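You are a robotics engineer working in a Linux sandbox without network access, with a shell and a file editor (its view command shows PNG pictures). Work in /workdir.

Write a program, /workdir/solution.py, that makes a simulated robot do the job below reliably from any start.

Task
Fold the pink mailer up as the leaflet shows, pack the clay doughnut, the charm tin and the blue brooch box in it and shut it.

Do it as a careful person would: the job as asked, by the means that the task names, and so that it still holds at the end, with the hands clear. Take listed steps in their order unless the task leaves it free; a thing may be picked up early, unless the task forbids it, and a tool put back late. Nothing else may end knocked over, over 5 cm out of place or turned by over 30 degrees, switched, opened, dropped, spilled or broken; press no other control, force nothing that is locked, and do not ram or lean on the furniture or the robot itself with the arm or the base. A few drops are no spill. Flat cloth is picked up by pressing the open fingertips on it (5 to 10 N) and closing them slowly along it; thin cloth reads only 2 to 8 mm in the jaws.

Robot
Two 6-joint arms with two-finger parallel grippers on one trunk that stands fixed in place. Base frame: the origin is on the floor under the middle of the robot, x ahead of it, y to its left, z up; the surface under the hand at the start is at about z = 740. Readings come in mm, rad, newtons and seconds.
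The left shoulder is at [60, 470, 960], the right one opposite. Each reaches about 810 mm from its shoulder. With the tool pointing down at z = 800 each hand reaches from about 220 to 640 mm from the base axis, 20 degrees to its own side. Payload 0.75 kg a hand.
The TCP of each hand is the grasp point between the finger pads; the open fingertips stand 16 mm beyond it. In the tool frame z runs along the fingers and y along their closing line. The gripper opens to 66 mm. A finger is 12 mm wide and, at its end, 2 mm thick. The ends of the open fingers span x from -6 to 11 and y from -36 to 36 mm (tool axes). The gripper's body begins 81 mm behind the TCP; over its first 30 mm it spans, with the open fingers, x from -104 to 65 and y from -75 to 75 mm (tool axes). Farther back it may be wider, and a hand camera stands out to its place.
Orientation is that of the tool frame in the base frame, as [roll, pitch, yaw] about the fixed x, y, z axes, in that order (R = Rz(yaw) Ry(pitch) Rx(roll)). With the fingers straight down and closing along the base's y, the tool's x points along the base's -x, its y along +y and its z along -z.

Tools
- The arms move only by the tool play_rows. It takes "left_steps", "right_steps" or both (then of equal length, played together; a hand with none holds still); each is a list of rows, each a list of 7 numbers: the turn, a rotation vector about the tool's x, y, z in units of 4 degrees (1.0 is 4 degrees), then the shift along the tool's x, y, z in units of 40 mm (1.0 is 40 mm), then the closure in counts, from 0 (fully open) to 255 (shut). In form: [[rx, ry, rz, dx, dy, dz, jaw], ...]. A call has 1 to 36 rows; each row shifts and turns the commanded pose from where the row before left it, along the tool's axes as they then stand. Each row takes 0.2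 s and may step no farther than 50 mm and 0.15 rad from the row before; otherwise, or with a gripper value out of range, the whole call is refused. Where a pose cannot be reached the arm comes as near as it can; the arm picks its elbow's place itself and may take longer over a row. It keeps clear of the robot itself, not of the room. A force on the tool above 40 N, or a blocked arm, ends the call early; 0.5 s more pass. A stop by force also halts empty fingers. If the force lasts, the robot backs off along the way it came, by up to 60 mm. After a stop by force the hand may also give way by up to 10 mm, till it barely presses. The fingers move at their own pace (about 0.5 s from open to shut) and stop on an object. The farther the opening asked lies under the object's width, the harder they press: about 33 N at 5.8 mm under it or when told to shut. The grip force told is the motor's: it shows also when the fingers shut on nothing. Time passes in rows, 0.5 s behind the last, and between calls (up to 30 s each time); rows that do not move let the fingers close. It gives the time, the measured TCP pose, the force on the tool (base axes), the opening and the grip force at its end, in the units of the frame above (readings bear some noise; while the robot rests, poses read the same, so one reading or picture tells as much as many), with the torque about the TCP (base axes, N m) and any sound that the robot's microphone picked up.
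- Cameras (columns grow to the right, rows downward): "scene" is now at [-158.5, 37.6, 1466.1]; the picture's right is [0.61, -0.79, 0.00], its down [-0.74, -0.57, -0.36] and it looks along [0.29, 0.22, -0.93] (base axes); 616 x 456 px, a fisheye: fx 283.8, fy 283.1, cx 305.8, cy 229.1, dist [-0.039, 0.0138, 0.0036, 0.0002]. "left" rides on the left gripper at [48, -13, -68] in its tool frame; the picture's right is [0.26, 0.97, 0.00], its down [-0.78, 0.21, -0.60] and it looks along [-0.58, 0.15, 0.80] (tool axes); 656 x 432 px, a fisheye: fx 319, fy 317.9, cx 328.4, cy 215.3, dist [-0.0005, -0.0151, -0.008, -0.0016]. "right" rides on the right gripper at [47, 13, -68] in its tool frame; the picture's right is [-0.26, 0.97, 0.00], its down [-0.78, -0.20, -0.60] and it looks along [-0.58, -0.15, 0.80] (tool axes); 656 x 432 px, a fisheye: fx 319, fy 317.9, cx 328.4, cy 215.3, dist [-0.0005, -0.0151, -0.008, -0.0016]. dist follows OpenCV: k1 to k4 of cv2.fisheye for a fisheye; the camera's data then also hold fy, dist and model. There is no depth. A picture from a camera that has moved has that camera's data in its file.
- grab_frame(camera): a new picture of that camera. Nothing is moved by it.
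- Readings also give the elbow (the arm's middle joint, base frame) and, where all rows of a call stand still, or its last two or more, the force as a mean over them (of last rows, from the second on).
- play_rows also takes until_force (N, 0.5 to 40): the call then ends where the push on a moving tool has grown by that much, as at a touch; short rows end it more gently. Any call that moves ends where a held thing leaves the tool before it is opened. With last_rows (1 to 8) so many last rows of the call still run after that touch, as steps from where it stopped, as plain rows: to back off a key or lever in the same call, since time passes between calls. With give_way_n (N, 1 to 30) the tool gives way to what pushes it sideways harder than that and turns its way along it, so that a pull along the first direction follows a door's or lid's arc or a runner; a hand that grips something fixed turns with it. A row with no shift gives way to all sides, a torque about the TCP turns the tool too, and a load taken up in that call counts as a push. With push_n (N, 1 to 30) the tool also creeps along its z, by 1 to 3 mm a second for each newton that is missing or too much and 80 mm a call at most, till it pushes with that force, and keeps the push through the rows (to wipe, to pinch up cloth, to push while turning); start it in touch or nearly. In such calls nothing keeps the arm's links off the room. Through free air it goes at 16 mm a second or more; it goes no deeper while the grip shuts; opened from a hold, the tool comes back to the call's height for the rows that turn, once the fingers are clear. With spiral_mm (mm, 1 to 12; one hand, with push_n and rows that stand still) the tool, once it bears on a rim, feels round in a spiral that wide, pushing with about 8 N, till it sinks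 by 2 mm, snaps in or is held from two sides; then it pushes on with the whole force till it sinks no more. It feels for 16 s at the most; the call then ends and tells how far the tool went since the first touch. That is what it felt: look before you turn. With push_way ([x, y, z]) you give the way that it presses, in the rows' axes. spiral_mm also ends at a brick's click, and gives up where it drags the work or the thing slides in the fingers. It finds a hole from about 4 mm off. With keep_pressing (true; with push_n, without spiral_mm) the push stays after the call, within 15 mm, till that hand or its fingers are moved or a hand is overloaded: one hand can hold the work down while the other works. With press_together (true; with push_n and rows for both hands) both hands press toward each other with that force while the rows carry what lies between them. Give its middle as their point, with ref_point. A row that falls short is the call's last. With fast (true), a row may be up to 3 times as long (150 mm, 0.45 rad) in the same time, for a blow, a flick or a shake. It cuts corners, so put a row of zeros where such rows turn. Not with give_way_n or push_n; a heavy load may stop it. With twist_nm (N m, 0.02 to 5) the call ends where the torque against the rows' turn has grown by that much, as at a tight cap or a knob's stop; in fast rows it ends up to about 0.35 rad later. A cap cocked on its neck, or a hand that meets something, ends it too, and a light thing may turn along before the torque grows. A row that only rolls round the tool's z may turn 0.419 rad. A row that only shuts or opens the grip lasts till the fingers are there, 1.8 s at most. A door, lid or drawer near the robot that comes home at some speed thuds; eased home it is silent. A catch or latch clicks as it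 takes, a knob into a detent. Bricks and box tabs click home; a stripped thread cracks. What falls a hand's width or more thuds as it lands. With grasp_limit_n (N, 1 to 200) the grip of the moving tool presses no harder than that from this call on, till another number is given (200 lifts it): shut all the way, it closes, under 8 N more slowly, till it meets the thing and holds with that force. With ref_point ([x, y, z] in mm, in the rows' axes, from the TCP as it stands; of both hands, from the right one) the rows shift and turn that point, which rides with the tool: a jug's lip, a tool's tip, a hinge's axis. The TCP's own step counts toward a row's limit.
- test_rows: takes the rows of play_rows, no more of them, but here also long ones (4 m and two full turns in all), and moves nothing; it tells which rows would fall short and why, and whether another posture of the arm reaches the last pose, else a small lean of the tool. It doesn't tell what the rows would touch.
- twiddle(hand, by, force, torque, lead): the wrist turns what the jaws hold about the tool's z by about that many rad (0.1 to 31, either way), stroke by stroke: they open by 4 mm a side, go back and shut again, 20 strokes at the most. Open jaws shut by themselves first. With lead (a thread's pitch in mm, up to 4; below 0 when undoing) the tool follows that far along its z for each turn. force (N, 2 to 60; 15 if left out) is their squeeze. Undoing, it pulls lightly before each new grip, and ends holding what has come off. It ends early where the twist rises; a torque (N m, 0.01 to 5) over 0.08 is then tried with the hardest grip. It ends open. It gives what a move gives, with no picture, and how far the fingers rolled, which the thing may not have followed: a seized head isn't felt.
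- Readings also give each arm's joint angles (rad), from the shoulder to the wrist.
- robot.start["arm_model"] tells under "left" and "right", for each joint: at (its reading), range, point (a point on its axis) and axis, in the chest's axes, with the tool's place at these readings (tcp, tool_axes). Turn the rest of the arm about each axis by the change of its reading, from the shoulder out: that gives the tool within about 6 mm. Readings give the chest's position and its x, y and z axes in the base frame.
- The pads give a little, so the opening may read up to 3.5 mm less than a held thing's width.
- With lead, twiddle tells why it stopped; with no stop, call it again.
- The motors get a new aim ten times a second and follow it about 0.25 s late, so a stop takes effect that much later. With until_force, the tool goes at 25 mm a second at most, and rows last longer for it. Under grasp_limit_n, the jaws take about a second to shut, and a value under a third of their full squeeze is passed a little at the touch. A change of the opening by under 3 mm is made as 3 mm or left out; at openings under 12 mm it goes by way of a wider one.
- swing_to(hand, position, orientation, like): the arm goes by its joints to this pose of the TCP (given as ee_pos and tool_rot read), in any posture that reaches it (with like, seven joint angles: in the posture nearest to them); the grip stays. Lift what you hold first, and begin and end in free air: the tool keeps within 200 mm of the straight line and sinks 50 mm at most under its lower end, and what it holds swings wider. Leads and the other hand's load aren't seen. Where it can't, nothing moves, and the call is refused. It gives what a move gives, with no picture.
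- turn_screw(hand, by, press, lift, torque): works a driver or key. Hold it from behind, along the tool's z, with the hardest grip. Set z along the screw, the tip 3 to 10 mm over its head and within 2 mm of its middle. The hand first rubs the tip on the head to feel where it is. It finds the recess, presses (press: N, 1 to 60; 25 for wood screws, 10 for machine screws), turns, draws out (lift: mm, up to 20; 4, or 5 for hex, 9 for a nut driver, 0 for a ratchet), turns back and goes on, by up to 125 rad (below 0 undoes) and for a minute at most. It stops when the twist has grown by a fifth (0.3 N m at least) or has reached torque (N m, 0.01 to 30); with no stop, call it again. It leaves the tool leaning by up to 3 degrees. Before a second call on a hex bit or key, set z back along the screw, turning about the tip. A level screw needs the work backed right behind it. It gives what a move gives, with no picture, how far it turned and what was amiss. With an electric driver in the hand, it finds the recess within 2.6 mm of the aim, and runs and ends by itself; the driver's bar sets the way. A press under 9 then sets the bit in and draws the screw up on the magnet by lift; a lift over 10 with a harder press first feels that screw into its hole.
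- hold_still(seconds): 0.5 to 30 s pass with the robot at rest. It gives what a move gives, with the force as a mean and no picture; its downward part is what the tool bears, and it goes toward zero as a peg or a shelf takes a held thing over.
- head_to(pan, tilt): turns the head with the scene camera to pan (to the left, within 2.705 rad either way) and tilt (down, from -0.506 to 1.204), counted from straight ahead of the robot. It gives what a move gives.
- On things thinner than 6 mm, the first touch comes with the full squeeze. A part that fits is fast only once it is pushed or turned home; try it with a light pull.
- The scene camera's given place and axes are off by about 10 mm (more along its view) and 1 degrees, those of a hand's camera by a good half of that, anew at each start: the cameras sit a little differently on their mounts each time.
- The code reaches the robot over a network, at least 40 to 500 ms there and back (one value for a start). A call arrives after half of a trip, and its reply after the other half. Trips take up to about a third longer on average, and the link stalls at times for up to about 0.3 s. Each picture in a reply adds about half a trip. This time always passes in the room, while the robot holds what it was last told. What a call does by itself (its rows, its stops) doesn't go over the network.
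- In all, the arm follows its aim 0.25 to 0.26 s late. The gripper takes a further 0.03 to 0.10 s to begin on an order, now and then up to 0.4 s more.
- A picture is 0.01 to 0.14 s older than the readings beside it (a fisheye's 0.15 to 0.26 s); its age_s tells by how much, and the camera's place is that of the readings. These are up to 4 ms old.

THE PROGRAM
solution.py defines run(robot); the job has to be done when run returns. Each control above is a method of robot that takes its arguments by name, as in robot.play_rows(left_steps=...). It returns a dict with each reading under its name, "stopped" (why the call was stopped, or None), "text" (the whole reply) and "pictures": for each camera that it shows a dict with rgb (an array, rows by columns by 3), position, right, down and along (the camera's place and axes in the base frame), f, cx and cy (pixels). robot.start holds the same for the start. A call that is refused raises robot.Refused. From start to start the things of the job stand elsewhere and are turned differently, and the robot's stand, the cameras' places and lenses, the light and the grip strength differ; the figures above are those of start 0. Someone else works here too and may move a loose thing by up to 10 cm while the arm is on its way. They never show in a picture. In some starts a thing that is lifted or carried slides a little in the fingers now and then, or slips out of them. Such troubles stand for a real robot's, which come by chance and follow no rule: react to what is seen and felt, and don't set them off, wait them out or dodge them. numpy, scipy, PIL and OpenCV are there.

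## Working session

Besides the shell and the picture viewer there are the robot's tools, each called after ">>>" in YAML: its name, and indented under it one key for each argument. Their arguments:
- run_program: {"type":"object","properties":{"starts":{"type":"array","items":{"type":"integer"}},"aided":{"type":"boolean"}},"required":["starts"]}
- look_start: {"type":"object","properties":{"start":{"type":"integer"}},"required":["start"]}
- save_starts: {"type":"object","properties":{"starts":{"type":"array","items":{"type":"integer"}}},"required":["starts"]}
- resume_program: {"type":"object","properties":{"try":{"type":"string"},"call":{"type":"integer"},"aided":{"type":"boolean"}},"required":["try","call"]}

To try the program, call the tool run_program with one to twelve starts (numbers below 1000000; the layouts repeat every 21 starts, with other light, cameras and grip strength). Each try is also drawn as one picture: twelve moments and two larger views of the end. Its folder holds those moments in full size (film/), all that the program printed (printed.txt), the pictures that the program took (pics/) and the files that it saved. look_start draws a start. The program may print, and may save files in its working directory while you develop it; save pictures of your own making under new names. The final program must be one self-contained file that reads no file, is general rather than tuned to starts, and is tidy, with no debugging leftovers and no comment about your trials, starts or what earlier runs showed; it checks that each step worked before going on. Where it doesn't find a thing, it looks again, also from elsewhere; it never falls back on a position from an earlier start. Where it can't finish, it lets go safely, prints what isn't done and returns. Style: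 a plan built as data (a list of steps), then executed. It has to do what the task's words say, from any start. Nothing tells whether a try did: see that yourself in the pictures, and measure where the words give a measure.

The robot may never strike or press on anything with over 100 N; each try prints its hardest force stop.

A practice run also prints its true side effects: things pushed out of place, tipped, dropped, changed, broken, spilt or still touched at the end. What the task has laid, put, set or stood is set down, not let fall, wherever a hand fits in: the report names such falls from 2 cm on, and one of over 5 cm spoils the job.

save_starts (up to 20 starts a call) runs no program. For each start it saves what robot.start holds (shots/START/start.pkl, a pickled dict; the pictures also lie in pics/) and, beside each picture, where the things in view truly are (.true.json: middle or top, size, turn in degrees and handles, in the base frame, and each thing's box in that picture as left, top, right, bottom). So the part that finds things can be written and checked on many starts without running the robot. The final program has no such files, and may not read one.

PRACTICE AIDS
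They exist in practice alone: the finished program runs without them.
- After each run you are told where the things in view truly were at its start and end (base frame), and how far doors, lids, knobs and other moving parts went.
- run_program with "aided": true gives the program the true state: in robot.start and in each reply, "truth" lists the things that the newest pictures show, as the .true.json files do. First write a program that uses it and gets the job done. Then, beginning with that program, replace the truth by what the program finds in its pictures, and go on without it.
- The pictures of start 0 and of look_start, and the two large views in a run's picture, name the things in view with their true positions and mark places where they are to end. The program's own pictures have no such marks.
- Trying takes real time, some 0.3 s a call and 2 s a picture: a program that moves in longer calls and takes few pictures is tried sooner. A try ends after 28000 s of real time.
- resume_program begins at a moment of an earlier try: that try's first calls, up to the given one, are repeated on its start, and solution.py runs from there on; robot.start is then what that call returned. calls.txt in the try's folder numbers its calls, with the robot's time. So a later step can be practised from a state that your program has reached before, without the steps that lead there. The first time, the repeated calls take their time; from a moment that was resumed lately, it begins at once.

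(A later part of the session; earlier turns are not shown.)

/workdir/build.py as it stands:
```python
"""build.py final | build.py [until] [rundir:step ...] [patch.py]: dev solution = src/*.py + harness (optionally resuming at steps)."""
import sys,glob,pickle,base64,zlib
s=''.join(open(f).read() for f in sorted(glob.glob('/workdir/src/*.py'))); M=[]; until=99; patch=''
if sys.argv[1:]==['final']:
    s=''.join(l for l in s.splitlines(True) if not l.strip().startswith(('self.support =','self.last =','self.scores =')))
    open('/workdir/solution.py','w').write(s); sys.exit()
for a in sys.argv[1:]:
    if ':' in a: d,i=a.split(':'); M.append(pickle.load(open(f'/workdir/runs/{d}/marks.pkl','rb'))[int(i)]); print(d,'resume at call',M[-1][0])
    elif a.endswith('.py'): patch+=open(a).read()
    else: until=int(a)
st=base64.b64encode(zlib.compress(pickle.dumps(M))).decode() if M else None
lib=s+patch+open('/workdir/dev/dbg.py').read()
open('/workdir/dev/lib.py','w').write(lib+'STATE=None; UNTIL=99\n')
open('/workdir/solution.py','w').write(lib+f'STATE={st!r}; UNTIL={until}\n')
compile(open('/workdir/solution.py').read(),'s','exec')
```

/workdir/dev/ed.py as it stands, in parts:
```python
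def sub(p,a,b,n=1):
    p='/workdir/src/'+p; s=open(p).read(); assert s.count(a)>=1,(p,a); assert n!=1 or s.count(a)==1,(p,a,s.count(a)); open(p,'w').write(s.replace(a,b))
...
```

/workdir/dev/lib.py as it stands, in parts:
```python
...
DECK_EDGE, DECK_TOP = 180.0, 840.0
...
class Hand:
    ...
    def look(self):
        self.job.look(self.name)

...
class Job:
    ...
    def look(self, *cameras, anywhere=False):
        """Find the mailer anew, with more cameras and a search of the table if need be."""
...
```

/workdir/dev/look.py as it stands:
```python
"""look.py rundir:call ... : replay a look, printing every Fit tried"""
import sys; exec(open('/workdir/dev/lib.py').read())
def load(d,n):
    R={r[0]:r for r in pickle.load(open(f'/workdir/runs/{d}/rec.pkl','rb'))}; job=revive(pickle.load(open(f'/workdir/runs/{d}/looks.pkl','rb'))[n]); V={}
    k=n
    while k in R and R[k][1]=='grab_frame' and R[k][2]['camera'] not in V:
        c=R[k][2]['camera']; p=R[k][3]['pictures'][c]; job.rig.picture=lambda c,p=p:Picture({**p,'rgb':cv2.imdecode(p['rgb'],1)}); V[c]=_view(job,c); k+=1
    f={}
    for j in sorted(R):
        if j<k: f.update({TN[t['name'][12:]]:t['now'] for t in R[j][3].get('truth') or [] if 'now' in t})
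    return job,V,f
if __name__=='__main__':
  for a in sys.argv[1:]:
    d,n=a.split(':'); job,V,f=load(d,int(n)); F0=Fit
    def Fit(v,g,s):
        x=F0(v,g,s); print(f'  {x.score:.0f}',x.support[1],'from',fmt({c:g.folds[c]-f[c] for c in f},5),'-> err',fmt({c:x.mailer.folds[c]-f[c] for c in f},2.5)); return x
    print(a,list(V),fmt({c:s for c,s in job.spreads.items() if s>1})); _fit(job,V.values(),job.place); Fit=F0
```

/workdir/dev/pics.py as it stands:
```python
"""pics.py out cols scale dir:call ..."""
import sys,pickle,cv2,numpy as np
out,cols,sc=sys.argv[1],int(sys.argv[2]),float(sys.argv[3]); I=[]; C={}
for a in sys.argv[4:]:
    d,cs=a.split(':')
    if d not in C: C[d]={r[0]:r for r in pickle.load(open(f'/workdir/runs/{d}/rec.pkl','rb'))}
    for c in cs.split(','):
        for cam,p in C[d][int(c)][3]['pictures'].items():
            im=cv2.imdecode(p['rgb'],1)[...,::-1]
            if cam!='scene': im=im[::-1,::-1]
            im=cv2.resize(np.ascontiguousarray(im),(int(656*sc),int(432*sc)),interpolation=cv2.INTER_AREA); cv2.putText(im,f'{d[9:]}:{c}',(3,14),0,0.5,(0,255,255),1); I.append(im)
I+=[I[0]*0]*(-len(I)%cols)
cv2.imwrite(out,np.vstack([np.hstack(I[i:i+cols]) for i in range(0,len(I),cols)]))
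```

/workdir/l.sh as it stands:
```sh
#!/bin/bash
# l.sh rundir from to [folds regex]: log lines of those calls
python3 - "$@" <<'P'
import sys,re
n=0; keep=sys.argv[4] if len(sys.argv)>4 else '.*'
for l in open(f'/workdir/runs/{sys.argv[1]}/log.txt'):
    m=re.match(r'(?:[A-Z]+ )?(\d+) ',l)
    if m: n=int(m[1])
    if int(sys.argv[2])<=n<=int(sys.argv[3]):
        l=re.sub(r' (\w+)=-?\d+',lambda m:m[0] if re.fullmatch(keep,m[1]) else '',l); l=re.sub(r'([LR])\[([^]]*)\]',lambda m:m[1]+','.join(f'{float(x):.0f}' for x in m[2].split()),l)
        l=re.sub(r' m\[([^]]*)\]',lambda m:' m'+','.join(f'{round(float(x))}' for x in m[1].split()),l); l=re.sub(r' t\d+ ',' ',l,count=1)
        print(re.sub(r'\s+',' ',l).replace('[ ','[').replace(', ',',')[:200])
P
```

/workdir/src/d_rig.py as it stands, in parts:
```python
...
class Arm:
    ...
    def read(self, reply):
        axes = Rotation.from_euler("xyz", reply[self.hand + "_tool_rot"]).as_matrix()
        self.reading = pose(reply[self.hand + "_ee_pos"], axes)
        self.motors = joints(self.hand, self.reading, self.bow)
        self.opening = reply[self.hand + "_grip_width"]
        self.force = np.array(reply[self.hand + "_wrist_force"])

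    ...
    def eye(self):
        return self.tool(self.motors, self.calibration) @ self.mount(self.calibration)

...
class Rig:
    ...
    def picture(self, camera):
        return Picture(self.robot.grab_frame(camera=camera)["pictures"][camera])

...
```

```bash
cd /workdir; cat src/c_watch.py src/c_xsearch.py
```

```text
# ---------------------------------------------------------------- fitting the folded mailer to pictures

def moved_by(name):
    return [name] + moved_by(PANELS[name][0]) if name in CREASES else []


def panel_map():
    """For each mm of the flat blank the index of its panel, or -1."""
    places = np.stack(np.meshgrid(np.arange(-299.5, 300), np.arange(-299.5, 300), indexing="ij"), -1)
    return np.max([np.where(within(panel[3], places), n, -1) for n, panel in enumerate(PANELS.values())], axis=0)


PANEL_MAP = panel_map()
MOVES = np.array([[crease in moved_by(name) for crease in CREASES] for name in PANELS])
RIM_PANEL = np.concatenate([np.full(len(RIMS[name][0]), n) for n, name in enumerate(PANELS)])
RIM_POINT, RIM_NORMAL, RIM_CUT = (np.concatenate(part) for part in zip(*RIMS.values()))
CREASE_POINT = np.array([(*PANELS[name][1], CARD / 2, 1) for name in CREASES])
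CREASE_AXIS = np.array([PANELS[name][2] for name in CREASES])


class Mailer:
    """The mailer's place on the table and its crease angles in degrees."""

    def __init__(self, place, folds):
        self.place, self.folds = place, {name: folds.get(name, 0.0) for name in CREASES}
        self.frames = place @ np.array(list(panel_frames(folds).values()))

    def changed(self, change):
        """Shifted by two mm, turned and folded on by the degrees that follow."""
        return Mailer(on_table(*(self.place[:2, 3] + change[:2]), heading(self.place) + change[2]),
                      {name: self.folds[name] + more for name, more in zip(CREASES, change[3:])})

    def flattened(self, point):
        """A point of the room as it lies to each panel."""
        return np.einsum("pi,pij->pj", point - self.frames[:, :3, 3], self.frames[:, :3, :3])

    def depth(self, origin, rays):
        """How far each ray goes before it meets card."""
        starts, ways = self.flattened(origin)[:, None], rays @ self.frames[:, :3, :3]
        nearest = np.full(len(rays), np.inf)
        for face in (0, CARD):
            length = (face - starts[..., 2]) / (ways[..., 2] + 1e-9)
            cell = np.clip(starts[..., :2] + length[..., None] * ways[..., :2] + 300, 0, 599).astype(int)
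            hit = (length > 0) & (PANEL_MAP[cell[..., 0], cell[..., 1]] == np.arange(len(PANELS))[:, None])
            nearest = np.minimum(nearest, np.where(hit, length, np.inf).min(0))
        return nearest

    def leverage(self, points, panels, ways):
        """How far points of these panels move along these ways for each unit of change."""
        pivots = np.einsum("cij,cj->ci", self.frames[1:, :3], CREASE_POINT)
        axes = np.einsum("cij,cj->ci", self.frames[1:, :3, :3], CREASE_AXIS)
        folding = (np.cross(points, ways) @ axes.T - ways @ np.cross(axes, pivots).T) * MOVES[panels]
        turning = np.cross(points - self.place[:3, 3], ways)[:, 2]
        return np.c_[ways[:, :2], np.radians(turning), np.radians(folding)]


class View:
    """A picture, the pose of its camera with its spread in mm and mrad, and how pink each pixel is."""

    def __init__(self, picture, eye, spread, hidden_by=()):
        self.picture, self.eye, self.spread = picture, eye, np.repeat(spread, 3)
        light, pink = picture.rgb.max(-1), pinkness(picture.rgb)
        clear = (light > 0.27 * np.percentile(light, 90)).astype(np.uint8)
        for points in hidden_by:
            hull = cv2.convexHull(picture.project(eye, points).round().astype(np.int32))
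            cv2.fillConvexPoly(clear, hull, 0)
            cv2.polylines(clear, [hull], True, 0, 7)
        neutral = np.median(np.r_[pink[(clear > 0) & (pink < 0.1)], 0])
        self.layers = np.dstack([np.clip((pink - neutral - 0.03) / 0.11, 0, 1), clear, rose(picture.rgb)])
        self.layers = self.layers.astype(np.float32)

    def edges(self, mailer, eye, spread):
        """For the rim points that should show: leverage and reach in pixels, whether an edge is found, its offset."""
        picture, origin = self.picture, eye[:3, 3]
        facing = np.sign(mailer.flattened(origin)[RIM_PANEL, 2] - CARD / 2)[:, None]
        axes = mailer.frames[RIM_PANEL, :3, :3]
        outward, up = np.einsum("nij,nj->ni", axes, RIM_NORMAL), axes[:, :, 2] * facing * CARD / 2
        middles = np.einsum("nij,nj->ni", axes, RIM_POINT - Z * CARD / 2) + mailer.frames[RIM_PANEL, :3, 3]
        tangents = unit(np.cross(up, outward))
        sideways = unit(np.cross(middles - origin, tangents)) * CARD / 2
        points = middles + np.where(RIM_CUT[:, None], up, sideways)
        pixels, across = picture.across(eye, points, tangents, sideways)
        n = np.flatnonzero(((pixels > 0) & (pixels < picture.rgb.shape[1::-1])).all(1))
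        n = n[mailer.depth(origin, unit(points[n] - origin)) > np.linalg.norm(points[n] - origin, axis=1) - 5]
        points, pixels, across, up = points[n], pixels[n], across[n], up[n]
        ways = ((picture.project(eye, points[:, None] + np.eye(3) / 10) - pixels[:, None]) * across[:, None]).sum(2) * 10
        leverage = np.c_[mailer.leverage(points, RIM_PANEL[n], ways), -ways @ eye[:3, :3],
                         np.cross(ways, points - origin) @ eye[:3, :3] / 1000]
        reach = np.clip(np.linalg.norm(leverage * spread, axis=1), 1.2, 45)
        step = np.maximum(reach / 5, 0.8)
        inside, near, beyond = (np.isfinite(mailer.depth(origin, picture.rays(eye, pixels + across * d[:, None])))
                                for d in (-2.5 * step, step + 1, 2.5 * step + 1))
        fluted = RIM_CUT[n] & (-2 * (up * ways).sum(1) > 2.5 * step + 0.5)
        steps = np.arange(-15, 16)
        lines = pixels[:, None] + (across * step[:, None])[:, None] * steps[:, None]
        pink, clear, tint = np.moveaxis(sample(self.layers, lines), -1, 0)
        shows = inside & (fluted | ~(near | beyond)) & (clear[:, 12:18].min(1) > 0.5)
        fall = np.maximum(pink[:, :-4] - pink[:, 4:], 0) * (np.minimum(clear[:, :-4], clear[:, 4:]) > 0.5)
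        best = (fall ** 2 * np.exp(-0.25 * (steps[2:-2] * (step / reach)[:, None]) ** 2)).argmax(1)
        weight = np.maximum(tint[:, 1:-3] - tint[:, 3:-1], 0) ** 2 * (np.abs(steps[2:-2] + 13 - best[:, None]) <= 2)
        offset = step * (weight * steps[2:-2]).sum(1) / (weight.sum(1) + 1e-9)
        found = (fall[np.arange(len(n)), best] > 0.4) & (np.abs(offset) < 2.5 * reach) & (weight.sum(1) > 4)
        self.last = pixels[shows], found[shows]
        return leverage[shows], reach[shows], found[shows], offset[shows]


class Fit:
    """The mailer that best matches some views, from a guess and the spread of its place and creases."""

    def __init__(self, views, guess, spread):
        size = len(spread)
        spread = np.concatenate([spread] + [view.spread for view in views])
        change = np.zeros(len(spread))
        for narrowing in (1, 1, 0.7, 0.5, 0.35, 0.25, 0.17, 0.12, 0.08, 0.05):
            mailer, parts, expected = guess.changed(change), [], 0
            for k, view in enumerate(views):
                own = np.r_[:size, size + 6 * k:size + 6 * k + 6]
                eye = view.eye @ nudge(change[own[size:]])
                leverage, reach, found, offset = view.edges(mailer, eye, narrowing * spread[own])
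                rows = np.zeros((len(found), len(spread)))
                rows[:, own] = leverage
                noise = np.hypot(0.5, 0.35 * np.linalg.norm(leverage[:, size:size + 3], axis=1))
                parts.append((rows[found], offset[found], np.maximum(noise, reach / 4)[found]))
                expected += len(found)
            rows, offset, noise = (np.concatenate(part) for part in zip(*parts))
            wanted, weight = offset + rows @ change, np.ones(len(offset))
            for _ in range(6):
                weighted = rows.T * (weight / (3 * noise) ** 2)
                covariance = np.linalg.inv(weighted @ rows + np.diag(spread ** -2.0))
                change = covariance @ weighted @ wanted
                weight = 1 / (1 + ((rows @ change - wanted) / (1.5 * noise)) ** 2)
        self.mailer, self.doubt = guess.changed(change), np.sqrt(np.diag(covariance))[:size]
        self.eye_nudges = change[size:].reshape(-1, 6)
        self.score = weight.sum() - 0.62 * expected
        self.sound = self.score > 8 and self.doubt[:2].max() < 3
        self.support = weight.sum(), expected


# ---------------------------------------------------------------- searching the table

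WHOLE_TABLE = (60, -560), (820, 640)
FAR = 630       # the leaflet stands beyond this, and its drawings look a little like the things


def plan_view(picture, eye, area, height, cell):
    """The picture laid onto the level plane at that height, each cell's place, and which cells are lit."""
    x, y = np.meshgrid(*(np.arange(low, high, cell) for low, high in zip(*area)), indexing="ij")
    places = np.stack([x, y, np.full(x.shape, TABLE + height)], -1)
    rgb = picture.sample(picture.project(eye, places))
    return rgb, places, rgb.max(-1) > 0.55 * np.percentile(rgb.max(-1), 85)


def shadow(points, eye, height):
    """Where points seem to lie on the level plane at that height."""
    rays = points - eye[:3, 3]
    return (eye[:3, 3] + rays * (TABLE + height - eye[2, 3]) / rays[:, 2:])[:, :2]


def stencil(outlines, cell, half):
    shape = np.zeros((2 * half + 1,) * 2, np.uint8)
    for outline in outlines:
        cv2.fillPoly(shape, [np.round(16 * (outline[:, ::-1] / cell + half)).astype(np.int32)], 1, shift=4)
    return shape


def mean_under(evidence, shape):
    return cv2.filter2D(evidence.astype(np.float32), -1, shape / max(shape.sum(), 1), borderType=cv2.BORDER_CONSTANT)


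def search_mailer(picture, eye, folds, headings, cell=4.0):
    """Match the mailer's shape, at all places and these angles, to the pink parts of a picture."""
    rgb, places, lit = plan_view(picture, eye, WHOLE_TABLE, CARD, cell)
    pink = pinkness(rgb)
    evidence = np.clip((pink - np.median(pink[lit]) - 0.08) / 0.05, -1, 1) * (lit | (pink > 0.2))
    best, found = 0.35, None
    for degrees in headings:
        frames = Mailer(on_table(370, 0, degrees), folds).frames
        outlines = [shadow(carry(frame, np.insert(panel[3], 2, CARD, 1)), eye, CARD) - (370, 0)
                    for frame, panel in zip(frames, PANELS.values())]
        shape = stencil(outlines, cell, int(300 / cell))
        score = mean_under(evidence, shape) - 0.2 * mean_under(evidence, cv2.dilate(shape, np.ones((7, 7))) - shape)
        if score.max() > best:
            best, found = score.max(), on_table(*places.reshape(-1, 3)[score.argmax(), :2], degrees)
    return found


def circles(*radii_and_heights):
    angles = np.arange(0, 360, 15)
    return np.concatenate([np.c_[r * cos(angles), r * sin(angles), np.full(24, z)] for r, z in radii_and_heights])


def colours(rgb, lit, cell):
    """How brown, white and blue each cell is, from 0 to 1, told by how it differs from the table's wood."""
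    logs = np.log(rgb + 4)
    tints = np.stack([logs[..., 0] - logs[..., 1], logs[..., 2] - logs[..., 1], logs[..., 1], logs.max(-1)])
    wood = lit & (pinkness(rgb) < 0.1)
    red, blue, light, brightest = tints - np.median(tints[:, wood | ~wood.any()], axis=1)[:, None, None]

    def least(*shares):
        return np.clip(np.min(shares, axis=0), 0, 1) * (brightest > -1.4)

    brown = least((red - 0.07) / 0.13, (0.3 * red + 0.04 - blue) / 0.08)
    white = least((blue - 0.03) / 0.08, (light + 0.4) / 0.2, (0.14 - red) / 0.08, (red + 0.27) / 0.08)
    azure = least((-red - 0.12) / 0.15, (blue - 0.15) / 0.15)
    glare = least(white, 3 * ndimage.grey_closing(azure, int(30 / cell)) - 0.5)
    return {"brown": brown, "white": white - glare, "blue": least(azure + glare)}


class Thing:
    """Something to be packed: its colour, the points that bound that colour, its length and its width."""

    def __init__(self, name, colour, points, length, width):
        self.name, self.colour, self.points, self.length, self.width = name, colour, points, length, width
        self.headings = range(0, 180, 5) if length > width else [0]

    def grips(self):
        """The turns at which the jaws can close on it, each with the width between them."""
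        if self.length > self.width:
            return [(0, self.width), (180, self.width), (90, self.length), (270, self.length)]
        return [(degrees, self.width) for degrees in range(0, 360, 15)]

    def search(self, picture, eye, area, cell, least=0.45):
        """Places in that area which look like this thing, the likeliest first."""
        height = self.points[:, 2].mean()
        rgb, places, lit = plan_view(picture, eye, area, height, cell)
        evidence = colours(rgb, lit, cell)[self.colour]
        middle, half = np.mean(area, axis=0), int(55 / cell)
        sector = (np.arctan2(*np.mgrid[-half:half + 1, -half:half + 1]) * 3 / np.pi // 1) % 6
        scores = []
        for degrees in self.headings:
            outline = shadow(carry(on_table(*middle, degrees), self.points), eye, height) - middle
            shape = stencil([cv2.convexHull(outline.astype(np.float32))[:, 0]], cell, half)
            ring = (ndimage.distance_transform_edt(1 - shape) < 1 + 8 / cell) - shape
            contrasts = np.sort([mean_under(evidence, shape * (sector == n)) - mean_under(evidence, ring * (sector == n))
                                 for n in range(6)], axis=0)
            scores.append(np.minimum(contrasts.mean(0), 2 * contrasts[:2].mean(0)) - mean_under(evidence, 1 - shape - ring))
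        score = np.max(scores, axis=0) - 0.17 * (places[..., 0] > FAR)
        peaks = np.argwhere((score > least) & (score == ndimage.maximum_filter(score, half)))
        self.scores = sorted((score[tuple(peak)] for peak in peaks), reverse=True)
        return [on_table(*places[i, j, :2], self.headings[np.argmax([s[i, j] for s in scores])])
                for i, j in sorted(peaks, key=lambda peak: -score[tuple(peak)])]


DOUGHNUT = Thing("clay doughnut", "brown", circles((17.5, 4), (19.7, 9), (17.5, 15)), 40, 40)
TIN = Thing("charm tin", "white", circles((21, 20)), 44, 44)
BROOCH_BOX = Thing("blue brooch box", "blue",
                   np.array([(x, y, z) for x in (-24, 24) for y in (-18, 18) for z in (0, 20)]), 48, 36)
THINGS = DOUGHNUT, TIN, BROOCH_BOX
```

```bash
cd /workdir; python3 dev/look.py 051_start40:95 051_start46:97; ./l.sh 051_start46 95 99 none; grep -h "LOOK.*drag:16" runs/05[01]*/log.txt | awk '{print $2,$5,$6,$7}' | tr '\n' ';' | cut -c1-2500; ls dev; python3 dev/pics.py /tmp/a.png 3 1 051_start40:95,96,97 051_start46:97,98,99
```

```text
051_start40:95 ['left', 'right', 'scene'] front=2 back=2 lid=2 tuck=2 Lfe=2 Lbe=2 Lw=2 Lo=2 Lt=2 Li=2 Rfe=2 Rbe=2 Rw=2 Ro=2 Rt=2 Ri=2
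  7 466 from  -> err 
051_start46:97 ['left', 'right', 'scene'] front=2 back=2 lid=2 tuck=2 Lfe=2 Lbe=2 Lw=2 Lo=2 Lt=2 Li=2 Rfe=2 Rbe=2 Rw=2 Ro=2 Rt=2 Ri=2
  -11 428 from  -> err 
95 drag:14 L38,207,130 m0,0,0 F[1 -1 2] w0.0 R-9,-236,129 m-2,0,-1 F[-2 -4 1] w0.0 M[251,25,741]a15 
96 drag:15 L16,120,21 m1,0,3 F[-1 4 2] w0.0 R13,-150,17 m-2,0,-1 F[-4 -4 1] w0.0 M[251,25,741]a15 
TROUBLE 99 drag:16 the mailer does not look as it should | M[251,25,741]a15 
LOOK 97 drag:16 lrs 258/432~0.8 257/433~0.8 258/433~0.8 err [-7.3 2.1 -0.2] 
77 370/500~1.1 err [-3.9;89 446/553~0.8 err [-1.4;181 550/636~0.8 err [-0.6;193 504/623~0.8 err [-0.;78 452/534~0.7 err [-2.;90 465/566~0.9 err [-1.7;102 485/601~0.8 err [-1.5;114 509/625~0.8 err [-1.7;180 497/639~0.8 err [-1.8;120 456/521~0.8 err [0.5;132 406/478~0.9 err [-0.5;144 428/518~0.8 err [-1.1;156 424/518~0.8 err [-1.1;168 456/550~0.8 err [-1.2;245 469/562~0.8 err [-1.6;75 426/589~0.8 err [6.4;87 560/657~0.8 err [6.2;151 580/685~0.8 err [5.8;75 354/549~0.8 err [-2.8;87 632/756~0.7 err [-3.3;152 635/773~0.7 err [-3.1;164 647/773~0.7 err [-2.9;79 501/600~0.8 err [;144 535/662~0.8 err [;77 573/653~0.8 err [;89 574/655~0.7 err [;154 553/663~0.7 err [;73 369/453~0.8 err [11.;137 392/467~0.8 err [11.2;78 493/606~0.7 err [-1.8;90 569/662~0.7 err [-2.4;155 544/684~0.7 err [-1.7;95 296/470~0.8 295/471~0.9 295/471~0.9;113 297/471~0.8 297/471~0.8 297/471~0.8;131 298/473~0.8 297/470~0.8 298/469~0.8;149 295/477~0.8 295/475~0.8 295/475~0.8;77 406/601~0.7 err [1.1;89 594/704~0.7 err [2.;153 677/778~0.7 err [2.1;77 519/626~0.7 err [-0.9;89 619/694~0.7 err [-1.;154 598/721~0.7 err [-0.6;77 377/560~0.8 err [-1.3;142 515/648~0.8 err [0.5;97 258/432~0.8 257/433~0.8 258/433~0.8;115 251/422~0.8 251/422~0.8 251/422~0.8;133 266/439~0.8 266/440~0.8 265/441~0.8;151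 256/429~0.8 256/424~0.8 256/423~0.8;77 459/542~0.7 err [;89 606/710~0.8 err [;156 610/742~0.8 err [;94 415/626~0.8 err [;106 553/661~0.8 err [;170 562/692~0.8 err [;
_script.py
an1.py
an10.py
an11.py
an12.py
an13.py
an14.py
an15.py
an16.py
an2.py
an3.py
an4.py
an5.py
an6.py
an7.py
an8.py
an9.py
avg.png
base0.py
best.py
cal.pkl
cal2.pkl
cam.py
cams.pkl
d2.py
d3.py
dbg.py
dry.py
e1.py
e2.py
e3.py
e4.py
ed.py
h1.py
h2.py
h3.py
h4.py
h5.py
h6.py
items.py
kin0.py
kin1.py
lib.py
lib0.py
look.py
pic.py
pics.py
plot.py
q1.py
q2.py
q3.py
q4.py
q5.py
q6.py
q7.py
q8.py
q9.py
s1.py
s10.py
s11.py
s12.py
s13.py
s14.py
s15.py
s16.py
s17.py
s18.py
s19.py
s2.py
s20.py
s21.py
s22.py
s23.py
s24.py
s3.py
s4.py
s5.py
s6.py
s7.py
s8.py
s9.py
slips.py
sum1.py
t0.py
t1.py
t2.py
t3.py
tests.pkl
v1.py
w0.py
w1.py
w2.py
w3.py
w4.py
```

View /tmp/a.png

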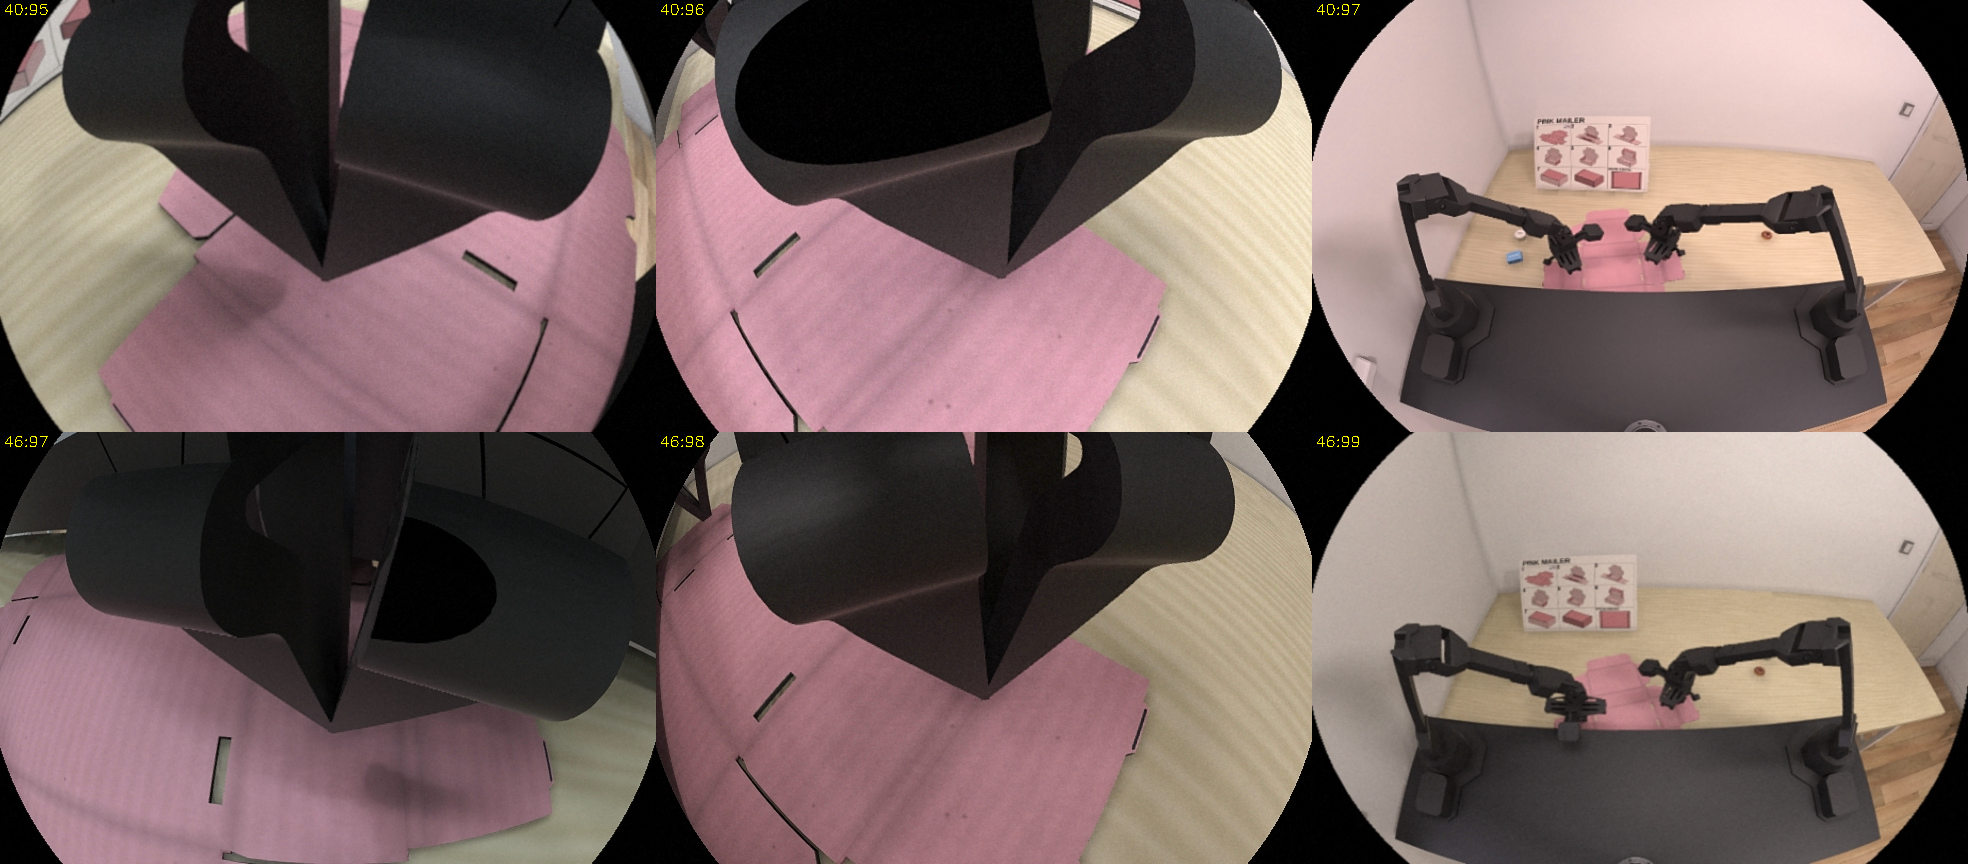

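```bash
cd /workdir; cat > dev/edges.py <<'E'
"""edges.py rundir:call ... : draw expected rim points (green found, red not) of a look -> /tmp/a.png"""
import sys; __name__='x'; exec(open('/workdir/dev/look.py').read())
rows=[]
for a in sys.argv[1:]:
    d,n=a.split(':'); job,V,f=load(d,int(n)); x=_fit(job,V.values(),job.place); ims=[]
    for c,v in V.items():
        im=np.ascontiguousarray(v.picture.rgb.astype(np.uint8)); p,fo=v.last
        for q,k in zip(p,fo): cv2.circle(im,tuple(q.round().astype(int).tolist()),1 if c=='scene' else 2,(0,255,0) if k else (255,0,0),-1)
        if c=='scene':
            m=p.mean(0).astype(int); im=cv2.resize(im[m[1]-72:m[1]+72,m[0]-109:m[0]+109],(656,432),interpolation=cv2.INTER_NEAREST)
        print(a,c,fo.sum(),len(fo)); ims.append(im)
    print(round(x.score),x.support)
    while len(ims)<3: ims.append(ims[0]*0)
    rows.append(np.hstack(ims))
cv2.imwrite('/tmp/a.png',np.vstack(rows)[...,::-1])
E
python3 dev/edges.py 051_start40:95 051_start46:97; grep -n "DECK\|180" src/a_geom.py src/d_rig.py | head
```

```text
051_start40:95 left 53 76
051_start40:95 right 36 56
051_start40:95 scene 231 334
7 (np.float64(295.68781285681354), 466)
051_start46:97 left 45 65
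051_start46:97 right 40 65
051_start46:97 scene 187 298
-11 (np.float64(254.13199828511705), 428)
src/a_geom.py:81:DECK_EDGE, DECK_TOP = 180.0, 840.0
src/a_geom.py:148:    return min(np.maximum(points[:, 0] - DECK_EDGE, points[:, 2] - DECK_TOP).min(),
```

View /tmp/a.png

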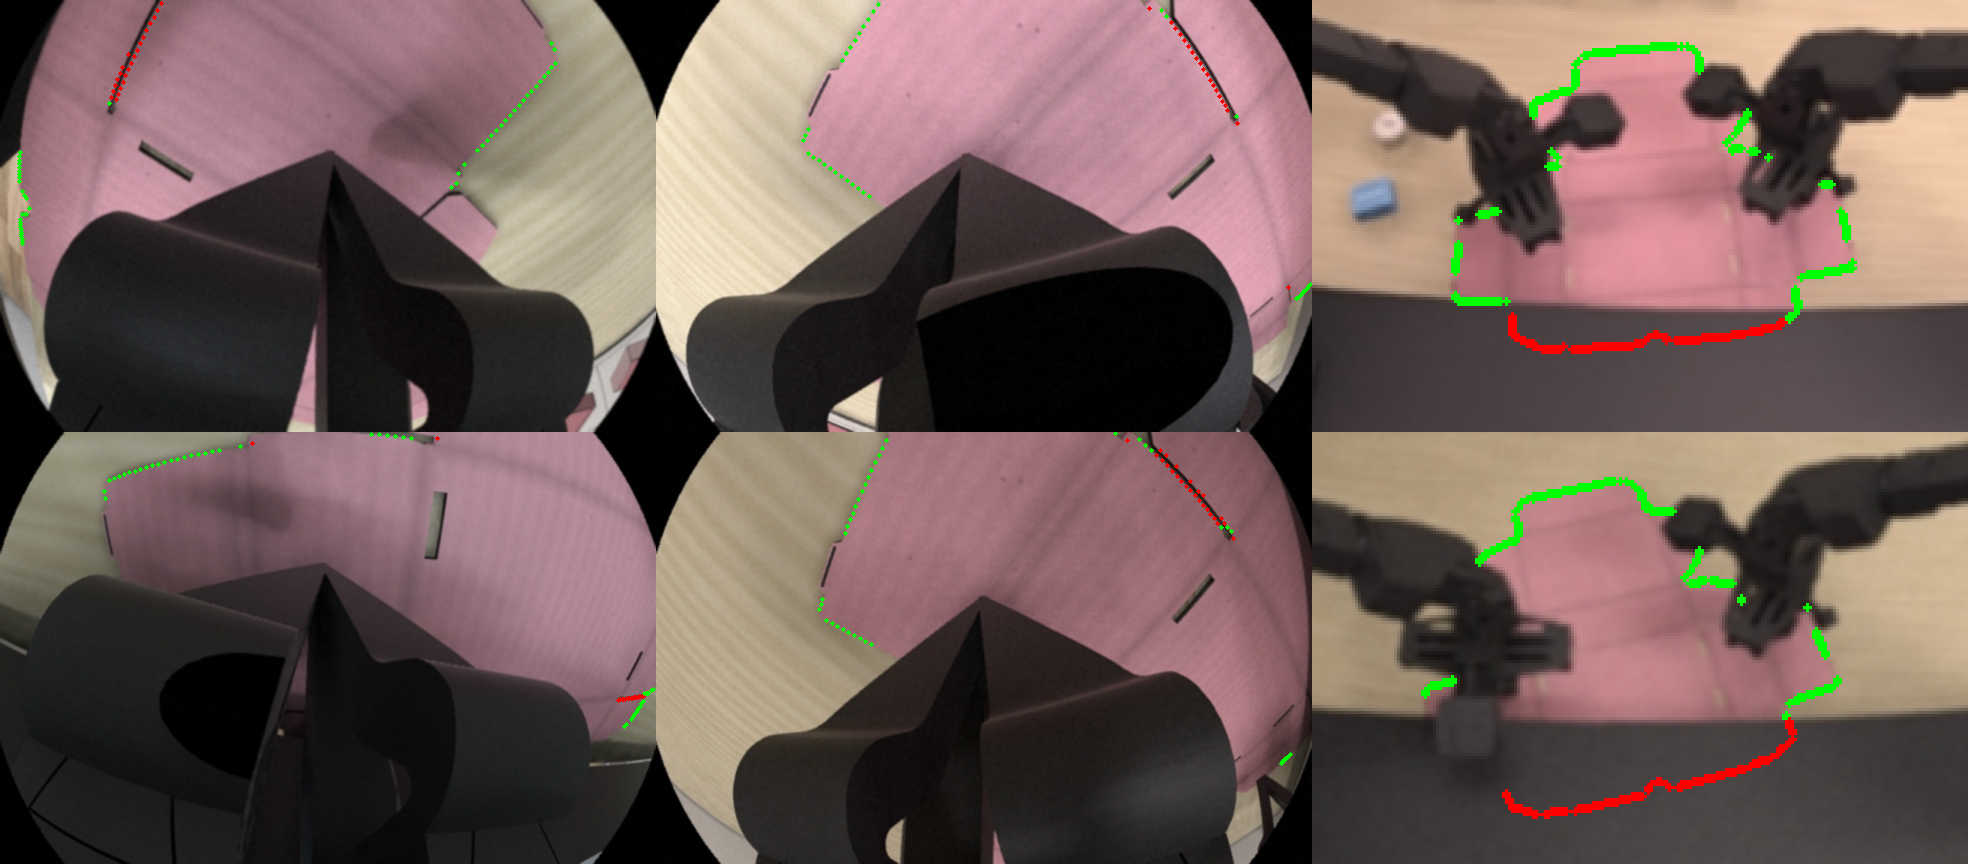

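```bash
cd /workdir; cat src/c_vision.py; sed -n 75,153p src/a_geom.py
```

```text
# ---------------------------------------------------------------- pictures

class Picture:
    """A fisheye picture with its lens model."""

    def __init__(self, data):
        self.rgb = cv2.GaussianBlur(np.asarray(data["rgb"], np.float32), (0, 0), 0.8)
        self.focal = np.array([data["f"], data["fy"]])
        self.centre = np.array([data["cx"], data["cy"]])
        self.dist = np.r_[np.asarray(data["dist"])[::-1], 1]
        u, _, v = np.linalg.svd(np.c_[data["right"], data["down"], data["along"]])
        self.told = pose(data["position"], u @ v)

    def project(self, eye, points):
        p = carry(inverse(eye), points)
        radius = np.hypot(p[..., 0], p[..., 1]) + 1e-9
        angle = np.arctan2(radius, p[..., 2])
        bent = angle * np.polyval(self.dist, np.minimum(angle, 1.3) ** 2)
        return self.centre + self.focal * p[..., :2] * (bent / radius)[..., None]

    def rays(self, eye, pixels):
        p = (np.asarray(pixels, float) - self.centre) / self.focal
        bent = angle = np.linalg.norm(p, axis=-1, keepdims=True) + 1e-9
        for _ in range(8):
            angle = bent / np.polyval(self.dist, np.minimum(angle, 1.3) ** 2)
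        return np.concatenate([np.sin(angle) * p / bent, np.cos(angle)], -1) @ eye[:3, :3].T

    def sample(self, pixels):
        return sample(self.rgb, pixels)

    def across(self, eye, points, tangents, outward):
        """Where edge points lie in the picture, and the picture's direction across the edge."""
        pixels = self.project(eye, points)
        across = unit((self.project(eye, points + 0.5 * tangents) - pixels)[:, ::-1] * (1, -1))
        sign = ((self.project(eye, points + 0.5 * outward) - pixels) * across).sum(1)
        return pixels, across * np.where(sign < 0, -1, 1)[:, None]


def sample(layers, pixels):
    if not len(pixels):
        return np.zeros((*pixels.shape[:2], layers.shape[2]))
    return cv2.remap(layers, pixels.astype(np.float32), None, cv2.INTER_LINEAR)


def rose(rgb):
    """How far a colour leans to magenta; about zero for wood and for all greys."""
    return rgb @ np.array([0.67, -1, 0.33], np.float32)


def pinkness(rgb):
    return rose(rgb) / (rgb.max(-1) + 1)


def find_blank_edges(picture, eye, points, normals, reach):
    pixels, across = picture.across(eye, points, np.cross(Z, normals), normals)
    steps = np.arange(-reach - 4, reach + 4.01, 0.5)
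    strip = picture.sample(pixels[:, None] + across[:, None] * steps[:, None])
    pink, light, tint = pinkness(strip), strip.max(-1), rose(strip)
    lit = light > 0.4 * np.percentile(light, 90)
    if lit.sum() < 100:
        return np.zeros(len(points), bool), pixels, across
    low, high = np.percentile(pink[lit], [15, 85])
    middle = (low + high) / 2
    fall = np.maximum(tint[:, 7:-9] - tint[:, 9:-7], 0)
    rated = fall * (lit[:, :-16] & lit[:, 16:] & (pink[:, :-16] > middle + 0.02) & (pink[:, 16:] < middle - 0.02))
    weight = fall ** 2 * (np.abs(np.arange(fall.shape[1]) - rated.argmax(1)[:, None]) <= 3)
    shift = (weight * steps[8:-8]).sum(1) / (weight.sum(1) + 1e-9)
    return rated.max(1) > 3, pixels + across * shift[:, None], across


def sight_blank(picture, eye, reaches):
    """The camera's pose over the flat blank and its covariance, from a guess; None if it isn't seen."""
    points, normals = blank_rim()
    for reach in reaches:
        seen, pixels, across = find_blank_edges(picture, eye, points, normals, reach)
        if seen.sum() < 60:
            return None

        def misses(six):
            miss = (picture.project(eye @ nudge(six), points[seen]) - pixels[seen]) * across[seen]
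            return np.r_[miss.sum(1), six * reach * np.repeat([0.005, 0.001], 3)]

        fit = least_squares(misses, np.zeros(6), loss="cauchy", f_scale=reach / 6, x_scale=np.repeat([1, 5], 3))
        eye = eye @ nudge(fit.x)
    if (np.abs(fit.fun) < 0.7).mean() < 0.75:
        return None
    return eye, 0.5 * np.linalg.inv(fit.jac.T @ fit.jac)


def finger_outline(opening):
    """Points on the open fingers' outline as the hand's camera sees it: place, tangent, outward."""
    rows = []
    for start, tangent, outward, lengths in (
            ((-2.2, 0.07, 15.4), (-0.355, 0.098, -1), (-1, -1, 0), np.arange(3, 52, 3)),
            ((-2.2, 0.07, 15.4), (1, 0, 0), (0, -1, 1), np.arange(2.5, 8, 1.25)),
            ((7.8, 1.77, 15.4), (0.198, 0.444, -1), (1, 1, 0), np.arange(3, 34, 2))):
        for flip in ((1, 1, 1), (1, -1, 1)):
            rows += [np.array([start + n * np.array(tangent) + Y * opening / 2, tangent, outward]) * flip
                     for n in lengths]
    return np.moveaxis(np.array(rows), 1, 0)


def find_finger_edges(picture, mount, opening, reach):
    points, tangents, outward = finger_outline(opening)
    pixels, across = picture.across(mount, points, tangents, outward)
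    steps = np.arange(-reach - 0.5, reach + 0.6, 0.5)
    light = picture.sample(pixels[:, None] + across[:, None] * steps[:, None]).max(-1)
    rise = np.maximum(light[:, 2:] - light[:, :-2], 0)
    weight = rise ** 2 * (np.abs(np.arange(rise.shape[1]) - rise.argmax(1)[:, None]) <= 3)
    shift = (weight * steps[1:-1]).sum(1) / (weight.sum(1) + 1e-9)
    seen = rise.max(1) > 12
    return points[seen], (pixels + across * shift[:, None])[seen], across[seen]


SIDE = {"left": 1, "right": -1}
OTHER = {"left": "right", "right": "left"}
ELBOW = np.array([59.55, 0, 300.0])
FOREARM, HAND = 300.0, 199.8
TIP = np.array([2.8, 0, 15.4])
OPEN = 66.0
DECK_EDGE, DECK_TOP = 180.0, 840.0


def shoulder(hand):
    return np.array([60, 470 * SIDE[hand], 960.0])


def chain(hand, q):
    """The pose of the TCP, and a point on and the direction of each joint's axis."""
    frames = [np.eye(3)]
    for axis, angle in zip((Z, Y, Y, Z, Y, Z), q):
        frames.append(frames[-1] @ turn(axis * angle))
    root = shoulder(hand)
    elbow = root + frames[2] @ ELBOW
    wrist = elbow + frames[3][:, 2] * FOREARM
    axes = np.array([f @ a for f, a in zip(frames, (Z, Y, Y, Z, Y, Z))])
    return pose(wrist + frames[6][:, 2] * HAND, frames[6]), np.array([root, root, elbow] + [wrist] * 3), axes


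def forward(hand, q):
    return chain(hand, q)[0]


def joints(hand, tcp, bow=1):
    """The joint angles for a pose, with the wrist bent forward (bow 1) or backward (bow -1)."""
    wrist = carry(tcp, -HAND * Z) - shoulder(hand)
    upper, bend = np.linalg.norm(ELBOW), np.arctan2(ELBOW[0], ELBOW[2])
    span = min(np.linalg.norm(wrist), upper + FOREARM - 1)
    waist = np.arctan2(wrist[1], wrist[0])
    lift = np.arccos((upper ** 2 + span ** 2 - FOREARM ** 2) / (2 * upper * span))
    lean = np.arctan2(np.hypot(*wrist[:2]), wrist[2]) - lift - bend
    elbow = np.arccos((span ** 2 - upper ** 2 - FOREARM ** 2) / (2 * upper * FOREARM)) + bend
    w = (turn(Z * waist) @ turn(Y * (lean + elbow))).T @ tcp[:3, :3]
    return np.array([waist, lean, elbow, np.arctan2(bow * w[1, 2], bow * w[0, 2]),
                     bow * np.arccos(np.clip(w[2, 2], -1, 1)), np.arctan2(bow * w[2, 1], -bow * w[2, 0])])


def hand_parts(opening):
    """The corners of the blocks that make up a hand, in the tool's frame."""
    def block(near, far):
        return np.array([(x, y, z) for xs, ys, z in (near, far) for x in xs for y in ys], float)

    parts = [block((xs, (-half, half), zs[0]), (xs, (-half, half), zs[1])) for xs, half, zs in (
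        ((-25, 25), 75, (-81, -105)), ((-108, -25), 25, (-100, -145)),
        ((38, 65), 22, (-62, -95)), ((-32, 32), 32, (-105, -HAND)))]
    tip, knuckle = ((-2.2, 7.8), (0, 1.8), 15.4), ((-21, 21), (5, 26), -38)
    for finger in block(tip, knuckle), block(((-21, 30), (5, 26), -38), ((-28, 28), (5, 27), -81)):
        parts += [(finger + Y * opening / 2) * (1, s, 1) for s in (1, -1)]
    return parts


def edge_points(block):
    return np.concatenate([np.linspace(block[a], block[a | bit], 6)
                           for a in range(8) for bit in (1, 2, 4) if not a & bit])


def hand_points(opening):
    return np.concatenate([edge_points(block) for block in hand_parts(opening)])


OPEN_HAND = hand_points(OPEN)


def leeway(hand, tip, bow=1):
    """How far, in mm, a pose of the fingertips is from the robot's deck and from the arm's limits."""
    tcp = tip @ pose(-TIP)
    q, points = joints(hand, tcp, bow), carry(tcp, OPEN_HAND)
    return min(np.maximum(points[:, 0] - DECK_EDGE, points[:, 2] - DECK_TOP).min(),
               600 - np.linalg.norm(carry(tcp, -HAND * Z) - shoulder(hand)),
               300 * (1.2 - q[1]), 300 * (3.05 - q[2]), 80 * (3 - abs(q[3])), 80 * (3 - abs(q[5])),
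               150 * (abs(q[4]) - 0.08), 150 * (2.15 - q[4]), 150 * (q[4] + 1.8))
```

```bash
cd /workdir; cp -r src /tmp/src_051; python3 - <<'E'
exec(open('dev/ed.py').read())
sub('c_vision.py','''def rose(rgb):''','''def behind_deck(origin, points):
    """Whether the robot's own deck hides these points from a camera."""
    share = np.clip((DECK_TOP - points[..., 2]) / np.maximum(origin[2] - points[..., 2], 1), 0, 1)
    return points[..., 0] + share * (origin[0] - points[..., 0]) < DECK_EDGE + 4


def rose(rgb):''')
sub('c_watch.py','''pixels < picture.rgb.shape[1::-1])).all(1))''','''pixels < picture.rgb.shape[1::-1])).all(1) & ~behind_deck(origin, points))''')
sub('c_xsearch.py','''    return rgb, places, rgb.max(-1) > 0.55 * np.percentile(rgb.max(-1), 85)''','''    return rgb, places, (rgb.max(-1) > 0.55 * np.percentile(rgb.max(-1), 85)) & ~behind_deck(eye[:3, 3], places)''')
E
python3 dev/edges.py 051_start40:95 051_start46:97; ./l.sh 051_start43 56 92 none; python3 dev/pics.py /tmp/a.png 3 1 051_start43:56,58,72,74,77,80 ; cat runs/051_start43/calls.txt | sed -n 55,92p | grep grab
```

```text
051_start40:95 left 53 76
051_start40:95 right 36 56
051_start40:95 scene 231 334
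7 (np.float64(295.68781285681354), 466)
051_start46:97 left 45 65
051_start46:97 right 40 65
051_start46:97 scene 187 298
-11 (np.float64(254.13199828511705), 428)
56 pick_up:15 R104,-466,42 m-1,1,-1 F[-8 -5 3] w65.8 M[271,151,741]a32 
FIND 57 look_closely:4 clay do c3.0 true [618.0,-193.0,749.0] 81.0 0 [-7.5 3. ] -81 0.78; 
FIND 57 look_closely:5 clay do c1.5 true [618.0,-193.0,749.0] 81.0 0 [-9. 1.5] -81 0.84; 
58 pick_up:15 R114,-475,8 m0,0,1 F[-7 -5 3] w65.8 M[271,151,741]a32 
59 shut_gently:3 R116,-476,8 m2,1,1 F[-8 -4 2] w46.8 M[271,151,741]a32 
60 shut_gently:3 R117,-477,9 m4,0,2 F[2 2 1] w39.1 M[271,151,741]a32 
61 shut_gently:3 R117,-477,9 m4,0,2 F[3 2 3] w39.1 M[271,151,741]a32 
62 pick_up:19 R106,-471,57 m0,0,2 F[10 5 -5] w39.1 HELD(6.1 2.3 2.2) M[271,151,741]a32 
63 set_aside:8 R-10,-480,55 m182,139,3 F[0 0 0] w19.7 M[271,151,741]a32 stopped in row 6 (right hand): the held thing left the tool; the commanded pose is now the measured one 
64 send:7 M[271,151,741]a32 
65 send:7 M[271,151,741]a32 
66 set_aside:8 R-238,-503,51 m0,0,-1 F[4 3 -2] w0.0 M[271,151,741]a32 
TROUBLE 66 set_aside:8 the clay doughnut has slipped out of the fingers | M[271,151,741]a32 
67 withdraw:9 L126,211,255 m1,0,3 F[1 1 2] w66.0 M[271,151,741]a32 
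68 recover:5 L124,212,252 m0,0,0 F[1 1 2] w66.0 M[271,151,741]a32 
69 shut_gently:3 R-239,-503,51 m-1,-1,-1 F[3 1 -2] w0.0 M[271,151,741]a32 
70 withdraw:9 R-239,-503,51 m-1,-1,-1 F[3 1 -3] w0.0 M[271,151,741]a32 
71 recover:5 R-238,-504,149 m1,0,-1 F[0 -1 -5] w0.0 M[271,151,741]a32 
72 send:7 M[271,151,741]a32 
74 review:5 L166,145,189 m-3,1,-1 F[-1 0 3] w66.0 R-55,-215,190 m-1,1,0 F[-4 -5 -1] w66.0 M[271,151,741]a32 
LOOK 75 review:7 lrs 852/1070~1.0 err [-7. 5.8 0. ] 
78 send:7 M[271,151,741]a32 
79 send:7 M[271,151,741]a32 
FIND 80 search:2 clay do c4.0 true [475.0,-317.0,749.0] -132.0 180 
81 locate:10 R-122,-457,269 m-1,0,-1 F[-6 -3 -3] w66.0 M[271,151,741]a32 
FIND 82 search:2 clay do c4.0 true [475.0,-317.0,749.0] -132.0 180 
83 send:7 M[271,151,741]a32 
84 locate:10 L237,121,270 m0,0,0 F[-5 1 -3] w66.0 M[271,151,741]a32 
FIND 85 search:2 clay do c4.0 true [475.0,-317.0,749.0] -132.0 180 
86 send:7 M[271,151,741]a32 
87 locate:10 R5,-254,271 m0,-1,1 F[-10 -10 -5] w66.0 M[271,151,741]a32 
FIND 88 search:2 clay do c4.0 true [475.0,-317.0,749.0] -132.0 180 
89 send:7 M[271,151,741]a32 
90 locate:10 L110,-83,271 m0,0,1 F[-6 6 -2] w66.0 M[271,151,741]a32 
FIND 91 search:2 clay do c4.0 true [475.0,-317.0,749.0] -132.0 180 
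92 send:7 M[271,151,741]a32 
TROUBLE 92 locate:13 the clay doughnut is not in sight | M[271,151,741]a32 
55 97.5 s grab_frame
57 99.8 s grab_frame
73 125.1 s grab_frame
75 128.9 s grab_frame
76 129.4 s grab_frame
77 129.8 s grab_frame
80 134.0 s grab_frame
82 136.5 s grab_frame
85 140.7 s grab_frame
88 146.0 s grab_frame
91 152.0 s grab_frame
```

```bash
cd /workdir; head -5 dev/lib.py | cut -c1-200; grep -c behind_deck src/*.py | grep -v :0; python3 build.py; python3 dev/edges.py 051_start40:95 051_start46:97; python3 dev/pics.py /tmp/a.png 3 1 051_start43:55,57,80,82,88,76
```

```text
import re

import cv2
import numpy as np
from scipy import ndimage
src/c_vision.py:1
src/c_watch.py:1
src/c_xsearch.py:1
051_start40:95 left 53 77
051_start40:95 right 36 56
051_start40:95 scene 197 197
64 (np.float64(268.661167175222), 330)
051_start46:97 left 45 65
051_start46:97 right 40 65
051_start46:97 scene 183 183
56 (np.float64(250.53745621447888), 313)
```

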